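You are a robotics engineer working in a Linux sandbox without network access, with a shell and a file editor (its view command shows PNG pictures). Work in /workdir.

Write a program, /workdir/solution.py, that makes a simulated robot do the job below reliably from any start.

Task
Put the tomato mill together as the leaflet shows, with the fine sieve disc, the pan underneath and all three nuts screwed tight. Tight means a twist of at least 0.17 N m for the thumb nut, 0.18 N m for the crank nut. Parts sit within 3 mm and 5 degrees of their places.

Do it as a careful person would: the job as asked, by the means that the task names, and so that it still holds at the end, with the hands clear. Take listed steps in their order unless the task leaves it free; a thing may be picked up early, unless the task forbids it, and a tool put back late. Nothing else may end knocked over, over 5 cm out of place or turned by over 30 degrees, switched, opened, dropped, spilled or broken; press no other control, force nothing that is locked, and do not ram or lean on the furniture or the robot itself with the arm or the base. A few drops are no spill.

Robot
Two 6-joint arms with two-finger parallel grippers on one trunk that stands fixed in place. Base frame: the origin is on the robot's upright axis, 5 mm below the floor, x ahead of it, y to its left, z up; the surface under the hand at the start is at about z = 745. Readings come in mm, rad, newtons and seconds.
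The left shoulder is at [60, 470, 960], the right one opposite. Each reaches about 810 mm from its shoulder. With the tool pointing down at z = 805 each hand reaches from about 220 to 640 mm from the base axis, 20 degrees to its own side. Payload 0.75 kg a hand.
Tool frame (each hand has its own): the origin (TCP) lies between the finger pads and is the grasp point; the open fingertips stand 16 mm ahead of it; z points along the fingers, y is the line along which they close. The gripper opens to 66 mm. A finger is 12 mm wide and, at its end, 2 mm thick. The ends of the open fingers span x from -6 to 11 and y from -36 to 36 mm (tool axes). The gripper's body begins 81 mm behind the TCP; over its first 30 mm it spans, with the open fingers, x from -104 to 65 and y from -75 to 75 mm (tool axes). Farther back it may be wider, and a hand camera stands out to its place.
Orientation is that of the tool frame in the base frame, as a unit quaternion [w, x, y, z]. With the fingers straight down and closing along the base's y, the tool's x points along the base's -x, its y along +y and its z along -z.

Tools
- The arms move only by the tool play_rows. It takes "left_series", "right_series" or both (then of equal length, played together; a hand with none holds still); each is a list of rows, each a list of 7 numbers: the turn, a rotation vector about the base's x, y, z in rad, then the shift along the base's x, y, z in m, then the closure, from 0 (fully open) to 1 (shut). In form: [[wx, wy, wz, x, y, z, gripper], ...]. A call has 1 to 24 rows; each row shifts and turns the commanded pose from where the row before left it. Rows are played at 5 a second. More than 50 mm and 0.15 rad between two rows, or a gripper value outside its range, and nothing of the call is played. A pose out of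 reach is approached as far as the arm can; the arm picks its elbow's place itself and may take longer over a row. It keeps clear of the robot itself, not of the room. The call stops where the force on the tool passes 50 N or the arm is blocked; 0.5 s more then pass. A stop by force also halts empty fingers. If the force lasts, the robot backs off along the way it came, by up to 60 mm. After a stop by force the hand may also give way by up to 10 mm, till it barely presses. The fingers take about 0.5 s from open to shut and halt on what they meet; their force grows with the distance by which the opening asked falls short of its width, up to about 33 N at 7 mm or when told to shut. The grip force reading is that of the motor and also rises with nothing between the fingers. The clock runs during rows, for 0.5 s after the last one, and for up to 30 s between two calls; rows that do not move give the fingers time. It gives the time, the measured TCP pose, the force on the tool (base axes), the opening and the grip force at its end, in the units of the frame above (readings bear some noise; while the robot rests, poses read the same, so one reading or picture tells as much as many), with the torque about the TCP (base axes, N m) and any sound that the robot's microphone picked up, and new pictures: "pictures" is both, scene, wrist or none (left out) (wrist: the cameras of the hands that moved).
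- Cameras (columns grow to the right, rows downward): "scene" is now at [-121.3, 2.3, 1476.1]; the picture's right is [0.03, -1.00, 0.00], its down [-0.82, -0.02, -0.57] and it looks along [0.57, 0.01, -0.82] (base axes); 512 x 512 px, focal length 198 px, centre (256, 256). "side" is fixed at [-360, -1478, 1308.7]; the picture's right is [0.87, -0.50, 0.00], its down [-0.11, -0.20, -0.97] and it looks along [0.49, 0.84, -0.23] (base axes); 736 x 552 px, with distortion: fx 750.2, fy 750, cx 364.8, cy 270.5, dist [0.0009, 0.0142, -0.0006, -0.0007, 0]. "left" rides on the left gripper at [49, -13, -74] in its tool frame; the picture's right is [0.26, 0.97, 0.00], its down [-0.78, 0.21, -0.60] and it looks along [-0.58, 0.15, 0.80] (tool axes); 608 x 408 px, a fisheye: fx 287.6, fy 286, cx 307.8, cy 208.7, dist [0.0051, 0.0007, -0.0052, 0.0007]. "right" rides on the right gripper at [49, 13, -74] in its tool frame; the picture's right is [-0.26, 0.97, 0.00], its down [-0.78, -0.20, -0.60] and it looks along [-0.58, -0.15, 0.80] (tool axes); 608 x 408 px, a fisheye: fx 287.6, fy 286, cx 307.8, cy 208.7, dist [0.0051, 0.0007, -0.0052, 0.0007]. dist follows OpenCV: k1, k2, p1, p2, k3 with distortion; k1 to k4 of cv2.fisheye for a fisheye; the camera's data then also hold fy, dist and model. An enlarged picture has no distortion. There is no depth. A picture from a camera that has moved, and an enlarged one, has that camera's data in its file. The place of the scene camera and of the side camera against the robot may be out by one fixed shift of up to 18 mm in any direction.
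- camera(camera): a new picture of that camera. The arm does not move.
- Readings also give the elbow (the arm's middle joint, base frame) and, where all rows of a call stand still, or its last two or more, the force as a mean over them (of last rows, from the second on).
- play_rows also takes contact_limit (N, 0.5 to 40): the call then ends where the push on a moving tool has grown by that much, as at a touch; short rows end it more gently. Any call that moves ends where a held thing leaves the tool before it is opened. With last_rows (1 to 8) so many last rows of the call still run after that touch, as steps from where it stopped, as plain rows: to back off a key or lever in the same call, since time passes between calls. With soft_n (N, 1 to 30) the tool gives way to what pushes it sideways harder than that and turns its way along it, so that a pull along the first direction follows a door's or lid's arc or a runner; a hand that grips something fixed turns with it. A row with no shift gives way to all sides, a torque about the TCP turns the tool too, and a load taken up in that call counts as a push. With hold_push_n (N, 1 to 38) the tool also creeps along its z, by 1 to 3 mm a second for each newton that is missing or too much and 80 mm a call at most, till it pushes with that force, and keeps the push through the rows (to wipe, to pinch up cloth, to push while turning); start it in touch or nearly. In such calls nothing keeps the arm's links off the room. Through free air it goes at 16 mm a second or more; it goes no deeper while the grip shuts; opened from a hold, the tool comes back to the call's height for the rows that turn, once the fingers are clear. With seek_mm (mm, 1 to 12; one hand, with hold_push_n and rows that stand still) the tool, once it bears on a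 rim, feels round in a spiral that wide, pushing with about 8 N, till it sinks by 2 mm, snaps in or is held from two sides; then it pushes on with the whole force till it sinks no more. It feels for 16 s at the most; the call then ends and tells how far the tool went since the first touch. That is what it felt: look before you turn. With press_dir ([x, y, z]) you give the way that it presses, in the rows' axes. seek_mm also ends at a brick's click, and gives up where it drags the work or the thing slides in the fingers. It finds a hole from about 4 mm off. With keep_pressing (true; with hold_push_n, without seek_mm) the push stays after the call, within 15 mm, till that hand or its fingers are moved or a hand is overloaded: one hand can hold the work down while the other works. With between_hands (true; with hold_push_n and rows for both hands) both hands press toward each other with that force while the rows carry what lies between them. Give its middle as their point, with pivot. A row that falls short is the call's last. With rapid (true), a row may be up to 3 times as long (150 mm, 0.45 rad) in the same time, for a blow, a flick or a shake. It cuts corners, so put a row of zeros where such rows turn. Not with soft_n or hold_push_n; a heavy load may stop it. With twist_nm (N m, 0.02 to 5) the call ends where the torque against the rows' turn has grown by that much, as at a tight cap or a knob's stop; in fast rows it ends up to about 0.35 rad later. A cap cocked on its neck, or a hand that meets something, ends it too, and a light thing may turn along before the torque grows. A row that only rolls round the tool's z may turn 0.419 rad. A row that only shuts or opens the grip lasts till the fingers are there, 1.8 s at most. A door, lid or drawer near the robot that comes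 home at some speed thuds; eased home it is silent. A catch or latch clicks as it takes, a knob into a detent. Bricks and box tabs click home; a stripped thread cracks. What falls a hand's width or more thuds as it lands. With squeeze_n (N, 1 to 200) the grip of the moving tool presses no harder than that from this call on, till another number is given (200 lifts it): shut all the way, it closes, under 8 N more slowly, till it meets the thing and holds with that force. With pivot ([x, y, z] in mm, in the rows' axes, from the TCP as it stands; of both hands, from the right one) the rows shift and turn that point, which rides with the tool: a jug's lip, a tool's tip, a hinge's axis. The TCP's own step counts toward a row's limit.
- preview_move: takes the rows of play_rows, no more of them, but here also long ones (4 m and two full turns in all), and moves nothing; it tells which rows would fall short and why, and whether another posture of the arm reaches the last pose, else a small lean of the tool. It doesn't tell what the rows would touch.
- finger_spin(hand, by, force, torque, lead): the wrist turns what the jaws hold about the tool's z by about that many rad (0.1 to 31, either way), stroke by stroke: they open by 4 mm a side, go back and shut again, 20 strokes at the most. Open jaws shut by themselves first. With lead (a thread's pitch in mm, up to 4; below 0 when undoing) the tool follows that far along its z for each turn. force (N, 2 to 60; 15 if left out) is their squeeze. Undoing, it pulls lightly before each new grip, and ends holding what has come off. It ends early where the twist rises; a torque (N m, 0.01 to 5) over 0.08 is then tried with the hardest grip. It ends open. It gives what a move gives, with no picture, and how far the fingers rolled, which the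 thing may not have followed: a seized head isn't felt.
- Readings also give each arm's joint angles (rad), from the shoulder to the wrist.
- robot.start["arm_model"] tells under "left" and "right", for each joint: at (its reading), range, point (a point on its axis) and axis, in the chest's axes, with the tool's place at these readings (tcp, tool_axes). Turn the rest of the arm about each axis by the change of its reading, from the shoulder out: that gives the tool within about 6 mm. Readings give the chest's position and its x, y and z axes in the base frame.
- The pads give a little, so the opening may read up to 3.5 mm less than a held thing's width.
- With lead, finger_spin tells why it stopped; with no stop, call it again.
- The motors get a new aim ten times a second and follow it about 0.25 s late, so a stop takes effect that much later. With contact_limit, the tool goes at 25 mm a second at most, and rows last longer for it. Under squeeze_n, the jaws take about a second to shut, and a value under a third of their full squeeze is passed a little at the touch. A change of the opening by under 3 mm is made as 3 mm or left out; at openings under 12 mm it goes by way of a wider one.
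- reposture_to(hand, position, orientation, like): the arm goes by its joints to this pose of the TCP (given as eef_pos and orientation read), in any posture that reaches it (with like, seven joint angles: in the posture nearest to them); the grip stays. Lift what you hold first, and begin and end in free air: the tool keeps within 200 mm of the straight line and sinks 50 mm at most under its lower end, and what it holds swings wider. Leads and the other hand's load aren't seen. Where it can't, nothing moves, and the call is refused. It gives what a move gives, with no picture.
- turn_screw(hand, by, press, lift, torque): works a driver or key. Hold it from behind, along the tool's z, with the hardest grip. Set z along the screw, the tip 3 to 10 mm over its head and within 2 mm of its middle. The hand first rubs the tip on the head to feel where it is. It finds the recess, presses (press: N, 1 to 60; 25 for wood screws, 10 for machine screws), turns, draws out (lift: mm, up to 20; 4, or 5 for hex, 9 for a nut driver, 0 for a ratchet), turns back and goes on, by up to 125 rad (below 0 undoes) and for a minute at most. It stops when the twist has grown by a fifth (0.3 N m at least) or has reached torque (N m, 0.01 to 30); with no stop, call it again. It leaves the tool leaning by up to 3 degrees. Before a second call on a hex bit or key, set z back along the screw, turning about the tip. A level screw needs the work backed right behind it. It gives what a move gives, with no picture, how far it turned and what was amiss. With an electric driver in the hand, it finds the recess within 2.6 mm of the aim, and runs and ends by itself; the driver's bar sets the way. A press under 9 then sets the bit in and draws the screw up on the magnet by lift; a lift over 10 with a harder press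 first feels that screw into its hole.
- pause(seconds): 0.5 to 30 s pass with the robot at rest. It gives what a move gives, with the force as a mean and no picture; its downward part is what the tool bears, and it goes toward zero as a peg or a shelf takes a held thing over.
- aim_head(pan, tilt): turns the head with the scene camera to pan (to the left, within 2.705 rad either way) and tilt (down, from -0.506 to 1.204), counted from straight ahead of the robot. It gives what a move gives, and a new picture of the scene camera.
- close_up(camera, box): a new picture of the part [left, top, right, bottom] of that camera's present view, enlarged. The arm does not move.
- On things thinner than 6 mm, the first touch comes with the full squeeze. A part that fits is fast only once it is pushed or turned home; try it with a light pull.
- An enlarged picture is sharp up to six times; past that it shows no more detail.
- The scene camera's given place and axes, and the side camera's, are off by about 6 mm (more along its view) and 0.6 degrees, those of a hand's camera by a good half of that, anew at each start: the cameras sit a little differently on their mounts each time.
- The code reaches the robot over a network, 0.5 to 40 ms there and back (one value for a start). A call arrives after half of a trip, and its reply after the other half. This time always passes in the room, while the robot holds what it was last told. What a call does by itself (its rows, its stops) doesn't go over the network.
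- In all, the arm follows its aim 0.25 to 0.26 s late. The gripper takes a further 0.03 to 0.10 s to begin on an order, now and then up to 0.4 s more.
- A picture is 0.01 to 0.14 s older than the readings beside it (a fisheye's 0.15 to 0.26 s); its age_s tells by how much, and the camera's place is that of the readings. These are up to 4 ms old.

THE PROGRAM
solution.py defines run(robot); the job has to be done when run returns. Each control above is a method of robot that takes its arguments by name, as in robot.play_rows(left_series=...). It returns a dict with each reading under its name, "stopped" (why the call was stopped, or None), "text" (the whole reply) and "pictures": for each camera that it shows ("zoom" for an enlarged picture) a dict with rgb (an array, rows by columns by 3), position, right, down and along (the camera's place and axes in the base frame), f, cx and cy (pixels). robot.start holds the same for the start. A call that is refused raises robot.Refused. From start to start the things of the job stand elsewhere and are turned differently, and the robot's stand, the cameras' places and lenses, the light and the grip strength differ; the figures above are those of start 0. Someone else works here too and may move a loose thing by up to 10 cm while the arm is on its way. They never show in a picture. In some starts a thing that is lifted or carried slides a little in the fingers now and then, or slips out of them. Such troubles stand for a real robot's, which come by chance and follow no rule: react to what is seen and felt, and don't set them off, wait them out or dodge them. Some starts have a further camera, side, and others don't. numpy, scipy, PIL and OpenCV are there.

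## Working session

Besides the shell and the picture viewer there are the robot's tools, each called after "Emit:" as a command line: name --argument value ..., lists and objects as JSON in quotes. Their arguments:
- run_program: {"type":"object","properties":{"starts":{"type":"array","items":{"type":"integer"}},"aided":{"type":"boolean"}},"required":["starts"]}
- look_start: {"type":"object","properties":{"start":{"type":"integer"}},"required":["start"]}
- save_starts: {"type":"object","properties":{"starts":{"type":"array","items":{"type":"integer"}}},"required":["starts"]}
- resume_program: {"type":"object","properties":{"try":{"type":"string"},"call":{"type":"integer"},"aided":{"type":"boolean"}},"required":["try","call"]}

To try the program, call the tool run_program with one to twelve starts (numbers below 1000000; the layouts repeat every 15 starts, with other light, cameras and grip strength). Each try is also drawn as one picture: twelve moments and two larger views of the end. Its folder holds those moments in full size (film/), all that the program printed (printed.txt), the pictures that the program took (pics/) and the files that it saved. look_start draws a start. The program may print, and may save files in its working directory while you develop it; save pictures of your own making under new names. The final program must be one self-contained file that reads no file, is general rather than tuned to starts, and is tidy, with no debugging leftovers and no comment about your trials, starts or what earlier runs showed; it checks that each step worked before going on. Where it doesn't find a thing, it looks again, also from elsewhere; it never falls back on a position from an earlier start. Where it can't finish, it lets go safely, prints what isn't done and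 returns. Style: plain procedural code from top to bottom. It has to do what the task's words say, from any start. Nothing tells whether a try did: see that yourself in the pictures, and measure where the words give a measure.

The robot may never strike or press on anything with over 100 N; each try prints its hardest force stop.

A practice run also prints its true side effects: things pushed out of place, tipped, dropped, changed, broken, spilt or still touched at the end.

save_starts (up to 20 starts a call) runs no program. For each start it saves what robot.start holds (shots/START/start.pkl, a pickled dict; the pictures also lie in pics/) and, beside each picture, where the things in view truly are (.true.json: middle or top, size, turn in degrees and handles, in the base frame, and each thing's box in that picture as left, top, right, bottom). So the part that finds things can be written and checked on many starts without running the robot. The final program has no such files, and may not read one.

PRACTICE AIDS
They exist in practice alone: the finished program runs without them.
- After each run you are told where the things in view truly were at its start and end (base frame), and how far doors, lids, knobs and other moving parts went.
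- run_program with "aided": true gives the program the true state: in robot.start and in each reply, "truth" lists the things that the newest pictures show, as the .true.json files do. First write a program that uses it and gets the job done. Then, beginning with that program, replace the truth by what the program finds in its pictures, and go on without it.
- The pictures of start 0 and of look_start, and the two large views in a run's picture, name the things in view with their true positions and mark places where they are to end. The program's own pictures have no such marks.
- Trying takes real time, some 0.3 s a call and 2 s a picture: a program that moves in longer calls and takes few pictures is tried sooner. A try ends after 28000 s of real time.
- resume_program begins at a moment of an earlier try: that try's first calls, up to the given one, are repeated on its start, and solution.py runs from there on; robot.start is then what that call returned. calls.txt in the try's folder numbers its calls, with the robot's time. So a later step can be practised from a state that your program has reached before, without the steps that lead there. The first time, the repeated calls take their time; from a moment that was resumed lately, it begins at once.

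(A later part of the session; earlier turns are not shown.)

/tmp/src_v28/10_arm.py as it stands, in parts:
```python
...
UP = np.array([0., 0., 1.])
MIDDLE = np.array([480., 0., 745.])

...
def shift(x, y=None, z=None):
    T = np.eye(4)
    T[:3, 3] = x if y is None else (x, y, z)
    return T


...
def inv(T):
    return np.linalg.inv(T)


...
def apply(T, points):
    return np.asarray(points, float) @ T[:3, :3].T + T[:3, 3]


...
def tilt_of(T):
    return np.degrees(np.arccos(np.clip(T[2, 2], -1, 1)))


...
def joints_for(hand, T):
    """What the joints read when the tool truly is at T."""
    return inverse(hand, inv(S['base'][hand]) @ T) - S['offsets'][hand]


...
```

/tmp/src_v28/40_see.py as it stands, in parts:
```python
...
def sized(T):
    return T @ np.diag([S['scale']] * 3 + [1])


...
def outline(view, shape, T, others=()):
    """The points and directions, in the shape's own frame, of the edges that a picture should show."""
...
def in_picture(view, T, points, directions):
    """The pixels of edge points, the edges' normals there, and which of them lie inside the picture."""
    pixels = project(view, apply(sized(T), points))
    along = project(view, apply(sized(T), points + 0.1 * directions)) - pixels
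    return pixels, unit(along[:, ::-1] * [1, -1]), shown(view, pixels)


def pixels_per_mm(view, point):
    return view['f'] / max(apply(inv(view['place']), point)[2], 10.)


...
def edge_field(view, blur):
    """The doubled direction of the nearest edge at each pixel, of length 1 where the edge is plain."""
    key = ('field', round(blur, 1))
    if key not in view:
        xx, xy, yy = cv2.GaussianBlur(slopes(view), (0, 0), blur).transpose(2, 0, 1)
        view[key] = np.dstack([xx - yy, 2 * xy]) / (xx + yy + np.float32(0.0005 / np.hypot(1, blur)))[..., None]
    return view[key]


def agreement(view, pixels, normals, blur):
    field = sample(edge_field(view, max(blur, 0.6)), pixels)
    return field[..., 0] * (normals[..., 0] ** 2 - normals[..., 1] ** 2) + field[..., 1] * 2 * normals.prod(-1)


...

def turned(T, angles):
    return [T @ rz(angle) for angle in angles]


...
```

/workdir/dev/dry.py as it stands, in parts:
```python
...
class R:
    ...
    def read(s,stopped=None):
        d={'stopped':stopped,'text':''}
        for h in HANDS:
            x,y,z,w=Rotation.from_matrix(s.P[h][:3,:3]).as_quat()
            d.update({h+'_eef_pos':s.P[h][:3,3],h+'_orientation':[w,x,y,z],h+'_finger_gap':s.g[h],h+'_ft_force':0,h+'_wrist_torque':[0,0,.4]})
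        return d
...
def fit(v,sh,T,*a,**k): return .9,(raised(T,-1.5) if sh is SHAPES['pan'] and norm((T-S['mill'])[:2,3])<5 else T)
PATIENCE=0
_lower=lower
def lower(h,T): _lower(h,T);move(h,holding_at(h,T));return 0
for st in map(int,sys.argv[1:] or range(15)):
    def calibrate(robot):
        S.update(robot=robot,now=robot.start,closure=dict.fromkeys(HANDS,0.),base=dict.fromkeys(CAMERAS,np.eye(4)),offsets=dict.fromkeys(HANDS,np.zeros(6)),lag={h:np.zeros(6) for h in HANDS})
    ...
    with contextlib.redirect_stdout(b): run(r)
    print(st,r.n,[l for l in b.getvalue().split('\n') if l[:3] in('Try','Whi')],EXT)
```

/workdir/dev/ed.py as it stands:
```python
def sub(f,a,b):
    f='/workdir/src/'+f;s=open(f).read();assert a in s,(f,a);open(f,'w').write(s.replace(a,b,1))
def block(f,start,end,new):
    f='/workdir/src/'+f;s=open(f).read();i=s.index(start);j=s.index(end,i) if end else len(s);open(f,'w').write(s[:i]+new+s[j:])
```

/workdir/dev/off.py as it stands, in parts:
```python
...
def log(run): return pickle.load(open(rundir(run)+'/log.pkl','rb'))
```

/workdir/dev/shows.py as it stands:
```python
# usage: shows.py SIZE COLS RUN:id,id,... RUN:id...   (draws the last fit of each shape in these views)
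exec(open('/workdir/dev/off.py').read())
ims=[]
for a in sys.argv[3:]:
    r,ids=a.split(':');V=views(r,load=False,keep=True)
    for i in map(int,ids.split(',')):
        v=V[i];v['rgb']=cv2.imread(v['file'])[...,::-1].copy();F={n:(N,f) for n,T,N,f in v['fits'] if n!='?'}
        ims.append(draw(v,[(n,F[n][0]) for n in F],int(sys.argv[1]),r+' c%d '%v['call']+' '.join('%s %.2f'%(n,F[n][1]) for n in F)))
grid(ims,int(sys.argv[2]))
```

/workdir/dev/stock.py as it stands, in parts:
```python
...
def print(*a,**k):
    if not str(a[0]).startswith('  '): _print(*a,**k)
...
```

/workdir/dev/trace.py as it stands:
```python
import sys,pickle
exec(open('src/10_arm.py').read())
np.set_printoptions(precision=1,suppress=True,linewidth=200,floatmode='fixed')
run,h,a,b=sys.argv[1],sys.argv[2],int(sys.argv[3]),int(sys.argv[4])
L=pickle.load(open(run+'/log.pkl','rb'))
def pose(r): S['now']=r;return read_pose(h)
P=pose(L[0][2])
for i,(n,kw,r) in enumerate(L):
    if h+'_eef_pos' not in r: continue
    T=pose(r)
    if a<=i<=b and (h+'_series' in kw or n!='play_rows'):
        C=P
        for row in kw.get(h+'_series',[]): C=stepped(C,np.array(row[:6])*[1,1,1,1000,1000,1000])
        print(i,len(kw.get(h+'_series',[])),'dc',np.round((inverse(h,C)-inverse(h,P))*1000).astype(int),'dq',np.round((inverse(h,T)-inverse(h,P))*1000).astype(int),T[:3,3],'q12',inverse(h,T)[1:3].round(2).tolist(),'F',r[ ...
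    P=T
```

```bash
cd /workdir && python3 dev/shows.py 400 4 28_13:239,240,253,254 28_8:209,210,219,220 28_5:66,76,79,75; python3 dev/trace.py runs/028_start8 right 914 925 | cut -c1-170; python3 dev/trace.py runs/028_start13 right 1154 1165 | cut -c1-170;  python3 dev/trace.py runs/028_start5 right 283 296 | cut -c1-200
```

```text
914 7 dc [ -5  68  30  -5 -91  15] dq [ -5  72  23  -3 -75  13] [ 597.0 -309.6  778.8] q12 [0.98, 0.93] F [0.9, 0.4, 3.9] 0.0 65.8 
916 2 dc [0 0 0 0 0 0] dq [  0   1   7  -2 -10   4] [ 596.9 -310.3  776.3] q12 [0.98, 0.93] F [6.2, 1.1, 2.2] 0.0 35.7 
917 4 dc [  0  45  13   5 -56  -1] dq [  0  25   5   0 -47  -5] [ 600.1 -309.4  761.0] q12 [1.01, 0.94] F [4.2, 0.7, 18.6] 0.15 35.7 
918 3 dc [  0 -39  15   2  -8   4] dq [-1 -5 10  2 -8 -1] [ 599.9 -309.5  761.3] q12 [1.0, 0.95] F [16.4, 4.1, 2.8] 0.1 35.7 
919 2 dc [ 1 -9  8  0 -3  4] dq [  0  -8  18   2 -16   8] [ 599.2 -309.7  761.1] q12 [0.99, 0.97] F [20.2, 6.4, -1.4] -0.01 35.7 
920 1 dc [  1  -1 -16  -2  15  -3] dq [ 0 -1  1  0 14  4] [ 596.5 -310.7  761.4] q12 [0.99, 0.97] F [-7.0, -2.2, -1.0] -0.01 35.7 
921 1 dc [ 1 -1 -9 -1  4 -4] dq [ 1 -1 -6 -3  1 -2] [ 598.2 -310.2  763.6] q12 [0.99, 0.96] F [-7.3, -2.9, -1.3] -0.06 35.7 
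922 1 dc [ 0 -1 -4  2  2 -3] dq [  0   1 -18   5  10 -10] [ 601.1 -308.5  768.1] q12 [0.99, 0.94] F [-11.2, -2.9, -0.4] 0.01 35.7 
923 1 dc [ 0  1 10 -4 -7  7] dq [ 0  0  0 -4  0  2] [ 601.2 -309.2  767.8] q12 [0.99, 0.94] F [11.9, 2.7, -0.7] 0.04 35.7 
924 1 dc [ 0  1  9  2 -3  3] dq [  0  -1  26  -1 -19   8] [ 597.3 -310.4  761.3] q12 [0.99, 0.97] F [7.5, 0.8, -0.8] 0.04 35.7 
925 2 dc [-4 23  8 -2 -7  3] dq [-1 -2  4  2 -5  0] [ 597.3 -310.5  761.2] q12 [0.99, 0.97] F [5.8, 2.6, 6.4] -0.02 35.7 
1154 9 dc [ -6  88 -28  -6 -49  -4] dq [ -1  75  -2  -9 -63   0] [ 614.4 -196.5  800.5] q12 [1.12, 0.58] F [-18.6, -10.0, 0.7] 0.01 65.8 
1156 2 dc [0 0 0 0 0 0] dq [  0   5 -14  -1   7   0] [ 615.4 -196.1  801.6] q12 [1.13, 0.56] F [-7.1, -3.8, 1.8] 0.02 35.8 
1157 4 dc [ -2  43   5   3 -39  -5] dq [ -1  29  25   5 -54 -10] [ 614.9 -195.6  777.2] q12 [1.16, 0.59] F [-0.8, -0.4, 3.9] -0.04 35.8 
1158 1 dc [-2  0  3 -4  1  6] dq [ -1  17 -21  -3  17   3] [ 614.3 -197.1  773.2] q12 [1.17, 0.56] F [0.3, 1.6, 2.3] 0.0 35.8 
1159 1 dc [ -1   0 -14   0  15   0] dq [-3 -2  0  0  7  1] [ 614.2 -198.9  774.6] q12 [1.17, 0.56] F [-11.1, -5.4, 1.7] 0.05 35.8 
1160 1 dc [ 1 -1 -7  0  0 -2] dq [  0  13 -40   0  23   0] [ 616.8 -197.7  779.0] q12 [1.18, 0.52] F [-19.1, -9.7, 1.9] 0.02 35.8 
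1161 1 dc [ 1  0  6  0 -2 -3] dq [  0  -3  18   0 -11   1] [ 615.3 -198.5  775.1] q12 [1.18, 0.54] F [7.9, 3.9, 0.7] 0.02 35.8 
1162 1 dc [ 1  0 -5  0  6 -2] dq [  0  -4  14   0 -10  -4] [ 614.8 -199.0  773.1] q12 [1.18, 0.56] F [9.0, 4.2, 1.6] -0.07 35.8 
1163 1 dc [  1  -1 -11   0   5   2] dq [  0   1 -25  -1  22  -1] [ 616.1 -198.3  779.8] q12 [1.18, 0.53] F [-14.3, -6.7, 0.3] 0.01 35.8 
1164 1 dc [ 1  0  7  1 -7  3] dq [ 1  2 -7 -4 -2  2] [ 617.6 -197.4  781.1] q12 [1.18, 0.52] F [6.4, 2.2, 2.2] 0.0 35.8 
1165 1 dc [ -3  -1 -24  -2  16   0] dq [ 0  2 -6  3  4  1] [ 617.5 -197.1  781.4] q12 [1.18, 0.52] F [-9.6, -5.1, -1.1] 0.02 35.8 
283 2 dc [0 0 0 0 0 0] dq [ 0  3 -3 -2  2  2] [ 563.9 -283.4  856.3] q12 [0.83, 0.95] F [-0.4, 0.2, 2.7] 0.02 27.8 
284 3 dc [  2  30  31  -2 -60  -4] dq [  1  27  32  -1 -59   0] [ 563.7 -283.2  832.0] q12 [0.86, 0.98] F [2.2, 1.0, 2.8] -0.04 27.8 
285 1 dc [  0   0 -11   0  11  -1] dq [-1  3 -3 -1  7 -2] [ 563.2 -284.2  831.6] q12 [0.86, 0.98] F [-6.5, -2.3, 1.0] -0.04 27.8 
286 1 dc [  1   0 -13   2   8   1] dq [ -1   1 -10  -2   9  -2] [ 564.2 -284.6  833.7] q12 [0.86, 0.97] F [-15.3, -6.4, 0.4] -0.02 27.8 
287 3 dc [  1 -37  30   5 -23   4] dq [  0  -6  20   3 -24  -2] [ 564.1 -284.1  831.3] q12 [0.86, 0.99] F [20.8, 7.3, -3.3] 0.03 27.8 
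288 1 dc [  1  -1 -13   1  13   2] dq [ 2  0 -2 -1 10  2] [ 562.4 -283.7  832.0] q12 [0.86, 0.98] F [1.5, 0.0, -6.0] 0.03 27.8 
289 1 dc [-1 -1 -5  1  2  1] dq [ 1 -2 -2  4  0  6] [ 563.0 -282.3  833.7] q12 [0.86, 0.98] F [3.5, 1.0, -5.2] 0.05 27.8 
290 1 dc [-2  0 -2 -3 -2 -5] dq [-1  0 -3  1 -1 -3] [ 564.0 -282.0  834.6] q12 [0.86, 0.98] F [0.6, 1.1, -6.4] -0.01 27.8 
291 1 dc [-1  0  1 -3 -2 -1] dq [-1  0  0  0  0  1] [ 564.2 -282.5  834.6] q12 [0.86, 0.98] F [0.5, 1.1, -6.2] -0.06 27.8 
292 2 dc [0 0 0 0 0 0] dq [-1 -6  2 -6 -6 -1] [ 565.8 -283.5  837.0] q12 [0.85, 0.98] F [10.7, 4.2, -0.8] 0.01 11.2 
293 2 dc [0 0 0 0 0 0] dq [0 0 0 0 0 0] [ 565.8 -283.5  837.0] q12 [0.85, 0.98] F [10.2, 3.8, -0.6] 0.04 10.9 
294 8 dc [ -2 -66 -51  -1 114   1] dq [ -1 -45 -69   1 126   1] [ 563.4 -284.8  882.6] q12 [0.8, 0.91] F [1.5, 1.7, -6.8] -0.03 10.9 
295 13 dc [  -4 -108 -248    0  274   -1] dq [ -1 -69 -20  -3  47  -1] [ 562.9 -286.2  925.9] q12 [0.74, 0.89] F [10.5, 3.8, 3.6] 0.02 0.0 stopped in row 4 (right hand): the held thing left the tool;
296 1 dc [0 0 0 0 0 0] dq [0 0 0 0 0 0] [ 562.9 -286.2  925.9] q12 [0.74, 0.89] F [12.3, 3.8, 2.5] 0.02 0.0 
```

View /tmp/m.png

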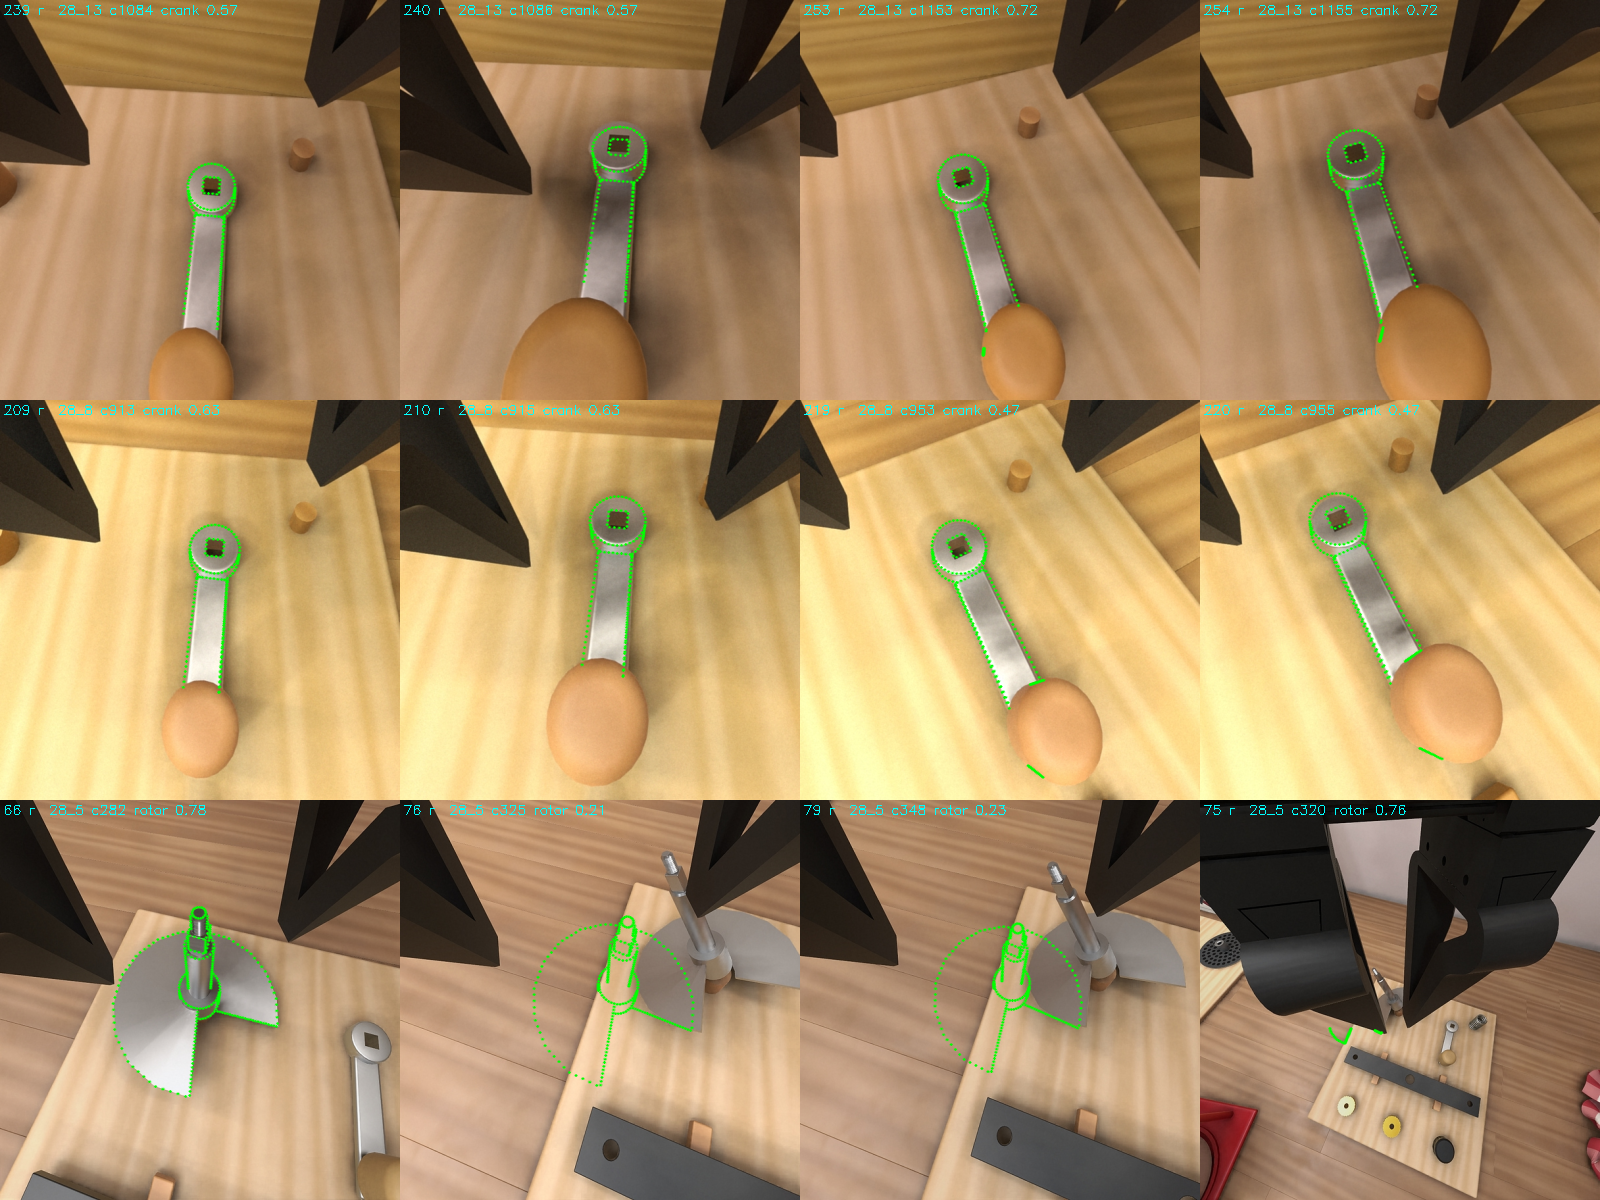

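```bash
cd /workdir && grep -B3 -A3 "left the tool" runs/02[2-8]_start*/out.txt | grep -v search | cut -c6-150 | grep -B2 "left the tool" | head -50; cat > /tmp/g.py <<'E'
src=open('/workdir/dev/dry.py').read()
src=src.replace("PATIENCE=0","""PATIENCE=0
_cg=choose_grip;G=[]
def choose_grip(hand,name,T,seat,free):
    g=_cg(hand,name,T,seat,free);G.append('%s %d %.2f'%(name[:2]+name[-1],round(180-tilt_of(g)),joints_for(hand,T@g)[2]));return g
""").replace("    print(st,r.n,","    print(st,' | '.join(G));G.clear()\n    if EXT or 'Try' in b.getvalue(): print(st,r.n,")
open('/workdir/dev/dry.py','w').write(src)
E
python3 /tmp/g.py; python3 dev/dry.py
```

```text
022_start3/out.txt-698   nut 0.87 [7.1 88.8 155.1 yaw 91.4 tilt -0.2 0.0]
022_start3/out.txt-701   nut 0.92 [6.8 88.5 155.3 yaw 91.4 tilt -0.2 0.0]
022_start3/out.txt:716 TROUBLE the right arm stopped: stopped in row 1 (right hand): the held thing left the tool; the commanded pose is now the 
--
024_start4/out.txt-88   see frame [35] 0.71 [274.0 -26.2 739.4 yaw -0.3 tilt -0.0 0.0]
024_start4/out.txt-91   see frame [36] 0.41 [272.2 6.6 739.4 yaw -66.5 tilt 0.0 -0.0]
024_start4/out.txt:92 Trying again, as the right arm stopped: stopped in row 17 (right hand): the held thing left the tool; the commanded pose is
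--
024_start7/out.txt-88   see frame [36] 0.38 [276.8 0.8 739.2 yaw -70.4 tilt 0.0 0.0]
024_start7/out.txt-90   see frame [37] 0.35 [288.7 -18.6 739.2 yaw -83.8 tilt 0.0 -0.0]
024_start7/out.txt:91 Trying again, as the right arm stopped: stopped in row 14 (right hand): the held thing left the tool; the commanded pose is
--
026_start8/out.txt-105   see pan [40] 0.77 [616.9 339.1 745.3 yaw -2.8 tilt -0.0 -0.1]
026_start8/out.txt-105   see pan [39, 40] 0.7 [616.8 339.1 745.4 yaw -2.7 tilt -0.0 -0.1]
026_start8/out.txt:114 Trying again, as the left arm stopped: stopped in row 6 (left hand): the held thing left the tool; the commanded pose is n
--
028_start11/out.txt-536   see frame [101] 0.73 [283.4 -41.7 742.5 yaw -92.2 tilt 0.1 0.1]
028_start11/out.txt-541   see frame [102] 0.77 [283.3 -41.5 742.7 yaw -92.2 tilt 0.1 0.2]
028_start11/out.txt:542 Trying again, as the right arm stopped: stopped in row 13 (right hand): the held thing left the tool; the commanded pose 
--
028_start13/out.txt-90   see frame [35] 0.74 [286.4 -37.1 748.7 yaw 11.6 tilt -0.0 0.0]
028_start13/out.txt-93   see frame [36] 0.49 [283.1 -4.1 748.7 yaw -70.5 tilt 0.0 -0.0]
028_start13/out.txt:94 Trying again, as the right arm stopped: stopped in row 12 (right hand): the held thing left the tool; the commanded pose i
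--
028_start14/out.txt-630   see thumb nut [136, 137] 0.99 [10.1 -82.7 151.5 yaw 89.8 tilt -0.0 -0.0]
028_start14/out.txt-633   see thumb nut [138, 139] 0.76 [8.3 -83.6 151.3 yaw 89.8 tilt -0.0 -0.0]
028_start14/out.txt:634 Trying again, as the right arm stopped: stopped in row 1 (right hand): the held thing left the tool; the commanded pose i
--
028_start5/out.txt-282   see rotor [66] 0.79 [566.0 -281.7 752.5 yaw -10.7 tilt 0.0 0.2]
028_start5/out.txt-282   see rotor [65, 66] 0.78 [566.1 -281.6 752.5 yaw -10.7 tilt 0.1 0.2]
028_start5/out.txt:295 Trying again, as the right arm stopped: stopped in row 4 (right hand): the held thing left the tool; the commanded pose is
--
028_start6/out.txt-96   see frame [35] 0.84 [325.7 71.1 737.5 yaw 19.6 tilt 0.0 -0.0]
028_start6/out.txt-102   see frame [36] 0.7 [324.6 71.0 737.8 yaw 19.5 tilt 0.0 -0.0]
028_start6/out.txt:106 Trying again, as the right arm stopped: stopped in row 18 (right hand): the held thing left the tool; the commanded pose i
0 dic 0 1.47 | ror 12 0.78 | spg 0 0.83 | bar 0 1.35 | tht 0 1.34 | tht 0 1.61 | crk 0 0.84 | crt 0 1.81
1 dic 0 1.58 | ror 20 0.69 | spg 4 0.61 | bar 0 1.12 | tht 0 1.10 | tht 0 1.41 | crk 4 0.62 | crt 0 1.66
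2 dic 0 1.65 | ror 24 0.80 | spg 16 0.65 | bar 0 1.06 | tht 0 1.24 | tht 0 1.43 | crk 16 0.78 | crt 0 1.56
3 dic 0 1.54 | ror 0 0.68 | spg 0 1.01 | bar 0 1.56 | tht 0 1.60 | tht 0 1.80 | crk 0 1.07 | crt 0 1.96
4 dic 0 1.33 | ror 20 0.81 | spg 4 0.60 | bar 0 1.19 | tht 0 1.22 | tht 0 1.48 | crk 4 0.66 | crt 0 1.69
5 dic 0 1.10 | ror 0 1.11 | spg 0 1.36 | bar 0 1.79 | tht 0 1.80 | tht 0 2.01 | crk 0 1.40 | crt 0 2.18
6 dic 0 1.54 | ror 20 0.63 | spg 16 0.60 | bar 0 1.08 | tht 0 1.29 | tht 0 1.45 | crk 16 0.76 | crt 0 1.56
7 dic 0 1.98 | ror 40 0.63 | spg 36 0.78 | bar 12 0.59 | tht 0 0.63 | tht 0 1.00 | crk 32 0.73 | crt 0 1.21
8 dic 0 1.37 | ror 4 0.65 | spg 0 0.87 | bar 0 1.48 | tht 0 1.53 | tht 0 1.74 | crk 0 0.95 | crt 0 1.91
9 dic 0 1.62 | ror 16 0.68 | spg 4 0.58 | bar 0 1.22 | tht 0 1.28 | tht 0 1.52 | crk 4 0.66 | crt 0 1.71
10 dic 0 1.29 | ror 16 0.81 | spg 4 0.60 | bar 0 1.29 | tht 0 1.39 | tht 0 1.59 | crk 4 0.72 | crt 0 1.74
11 dic 0 1.24 | ror 0 0.72 | spg 0 1.11 | bar 0 1.57 | tht 0 1.58 | tht 0 1.80 | crk 0 1.15 | crt 0 1.99
12 dic 0 1.37 | ror 20 0.81 | spg 4 0.64 | bar 0 1.22 | tht 0 1.24 | tht 0 1.51 | crk 4 0.70 | crt 0 1.72
13 dic 0 1.54 | ror 24 0.79 | spg 12 0.74 | bar 0 1.10 | tht 0 1.16 | tht 0 1.43 | crk 8 0.63 | crt 0 1.63
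14 dic 0 1.53 | ror 24 0.68 | spg 16 0.72 | bar 0 1.00 | tht 0 1.10 | tht 0 1.35 | crk 16 0.80 | crt 0 1.54
```

```bash
cd /workdir
cat > /tmp/e.py <<'E'
exec(open('/workdir/dev/ed.py').read())
block('40_see.py','def agreement(','def turned(','''def agreement(views, shape, T, offsets, step, others=()):
    """How well a shape's edges agree with the pictures, for each offset from a pose."""
    total, count = np.zeros(len(offsets), np.float32), 0
    for view in views:
        points, directions = outline(view, shape, T, others)
        _, normals, inside = in_picture(view, T, points, directions)
        use = np.nonzero(inside)[0][::1 + inside.sum() // (250 if len(offsets) < 2000 else 140)]
        if len(use) >= 12:
            local = apply(inv(view['place']) @ sized(T), points[use]).T.astype(np.float32)
            x, y, z = (np.add.outer(*pair) for pair in zip((offsets @ view['place'][:3, :3]).T.astype(np.float32), local))
            zoom, (cx, cy), (nx, ny) = np.float32(view['f']) / z, np.float32(view['centre']), normals[use].T
            field = edge_field(view, max(0.4 * step * pixels_per_mm(view, T[:3, 3]), 0.6))
            field = cv2.remap(field, x * zoom + cx, y * zoom + cy, cv2.INTER_LINEAR)
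            total += field.reshape(len(offsets), -1) @ np.float32(np.c_[nx * nx - ny * ny, 2 * nx * ny]).ravel()
            count += len(use)
    return total / max(count, 1)


def lattice(reach, step):
    spots = np.arange(-reach, reach + step / 2, step)
    return np.dstack(np.meshgrid(spots, spots)).reshape(-1, 2)


def scan(views, shape, poses, reach, step, others=(), axes=LEVEL):
    """Slides a shape from each of the poses along two axes; gives the best score and its pose."""
    offsets = lattice(reach, step) @ axes
    scores = np.array([agreement(views, shape, T, offsets, step, others) for T in poses])
    pose, offset = np.unravel_index(scores.argmax(), scores.shape)
    return scores.max(), shift(offsets[offset]) @ poses[pose]


''')
sub('10_arm.py',"MIDDLE = np","LEVEL = np.eye(3)[:2]\nMIDDLE = np")
sub('40_see.py',"""    key = ('field', round(blur, 1))
""","""    blur = 1.2 ** round(np.log(blur) / np.log(1.2))
    key = ('field', blur)
""")
E
python3 /tmp/e.py; cat dev/stock.py; time python3 dev/stock.py 28_5 28_6
```

```text
# usage: stock.py RUN... : offline test of the search on the survey picture
exec(open('/workdir/dev/off.py').read())
import time,os
_print=print
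def print(*a,**k):
    if not str(a[0]).startswith('  '): _print(*a,**k)
names=os.environ.get('N','frame,pan,disc,bar,rotor,spring,thumb nut,crank,crank nut').split(',')
for r in sys.argv[1:]:
    V=views(r,'0' if os.path.exists(rundir(r)+'/state_0.pkl') else 'end',load=False)
    st=int(r.split('_')[1])
    tiles=[v for v in V if v['camera']=='scene'][:6]
    for v in tiles: v['rgb']=cv2.imread(v['file'])[...,::-1].copy()
    w=stitched(tiles)
    S.setdefault('scale',1.02);w.setdefault('hands',[])
    for name in names:
        TT=[true_T(t) for t in truths(st) if NAMES.get(t['name'])==name]
        t0=time.time()
        seen=search(w,name,turns=range(-32,33,8) if name=='frame' else range(-16,17,8))
        good=[(s,T) for s,T in seen if min(norm((T-X)[:2,3]) for X in TT)<12];bad=[(s,T) for s,T in seen if min(norm((T-X)[:2,3]) for X in TT)>=12]
        def d(s,T):
            looks_amiss(w,name,T);return '%.2f %s'%(s,S['looks'])
        print(r,name,'%.1fs'%(time.time()-t0),'|',*[d(*g) for g in good],'| false',*[d(*b)+str(b[1][:2,3].astype(int)) for b in bad[:1]])
28_5 frame 7.8s | 0.78 [0.76 0.12 0.12] | false 0.20 [0.32 0.28 0.07][ 525 -547]
28_5 pan 1.6s | 0.79 [0.12 0.16 0.06] | false 0.48 [0.26 0.23 0.14][515  63]
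28_5 disc 0.4s | 0.77 [0.08 0.07 0.35] | false 0.41 [0.17 0.21 0.29][ 560 -420]
28_5 bar 1.1s | 0.94 [0.07 0.04 0.04] | false 0.66 [0.07 0.04 0.03][ 456 -297]
28_5 rotor 2.2s | 0.74 [0.1  0.09 0.16] | false 0.31 [0.23 0.27 0.08][ 499 -201]
28_5 spring 1.4s | 0.69 [0.12 0.14 0.4 ] | false 0.44 [0.05 0.04 0.2 ][483 134]
28_5 thumb nut 0.4s | 0.92 [0.33 1.07 0.25] 0.92 [0.33 1.09 0.2 ] | false 0.33 [0.24 0.4  0.18][ 511 -381]
28_5 crank 2.6s | 0.75 [0.18 0.28 0.18] | false 0.46 [0.13 0.27 0.1 ][677  66]
28_5 crank nut 0.5s | 0.86 [0.09 0.08 0.07] | false 0.52 [0.1  0.14 0.28][ 545 -376]
28_6 frame 7.9s | 0.75 [0.71 0.35 0.11] | false 0.22 [0.27 0.27 0.08][480 389]
28_6 pan 1.8s | 0.79 [0.17 0.12 0.05] | false 0.36 [0.38 0.21 0.13][696 207]
28_6 disc 0.4s | 0.77 [0.16 0.04 0.14] | false 0.35 [0.2  0.16 0.12][ 486 -272]
28_6 bar 1.2s | 0.89 [0.16 0.03 0.04] | false 0.44 [0.15 0.23 0.1 ][417 286]
28_6 rotor 2.3s | 0.66 [0.19 0.05 0.14] | false 0.26 [0.22 0.25 0.1 ][578 202]
28_6 spring 1.4s | 0.52 [0.16 0.11 0.28] | false 0.37 [0.24 0.12 0.28][ 499 -567]
28_6 thumb nut 0.4s | 0.88 [0.5  0.88 0.13] 0.88 [0.52 0.86 0.15] | false 0.41 [0.37 0.74 0.17][ 587 -233]
28_6 crank 2.5s | 0.71 [0.27 0.43 0.22] | false 0.46 [0.17 0.26 0.11][669 211]
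28_6 crank nut 0.5s | 0.87 [0.19 0.06 0.14] | false 0.50 [0.21 0.19 0.3 ][ 638 -219]
real	0m37.104s
user	0m35.826s
sys	0m1.607s
```

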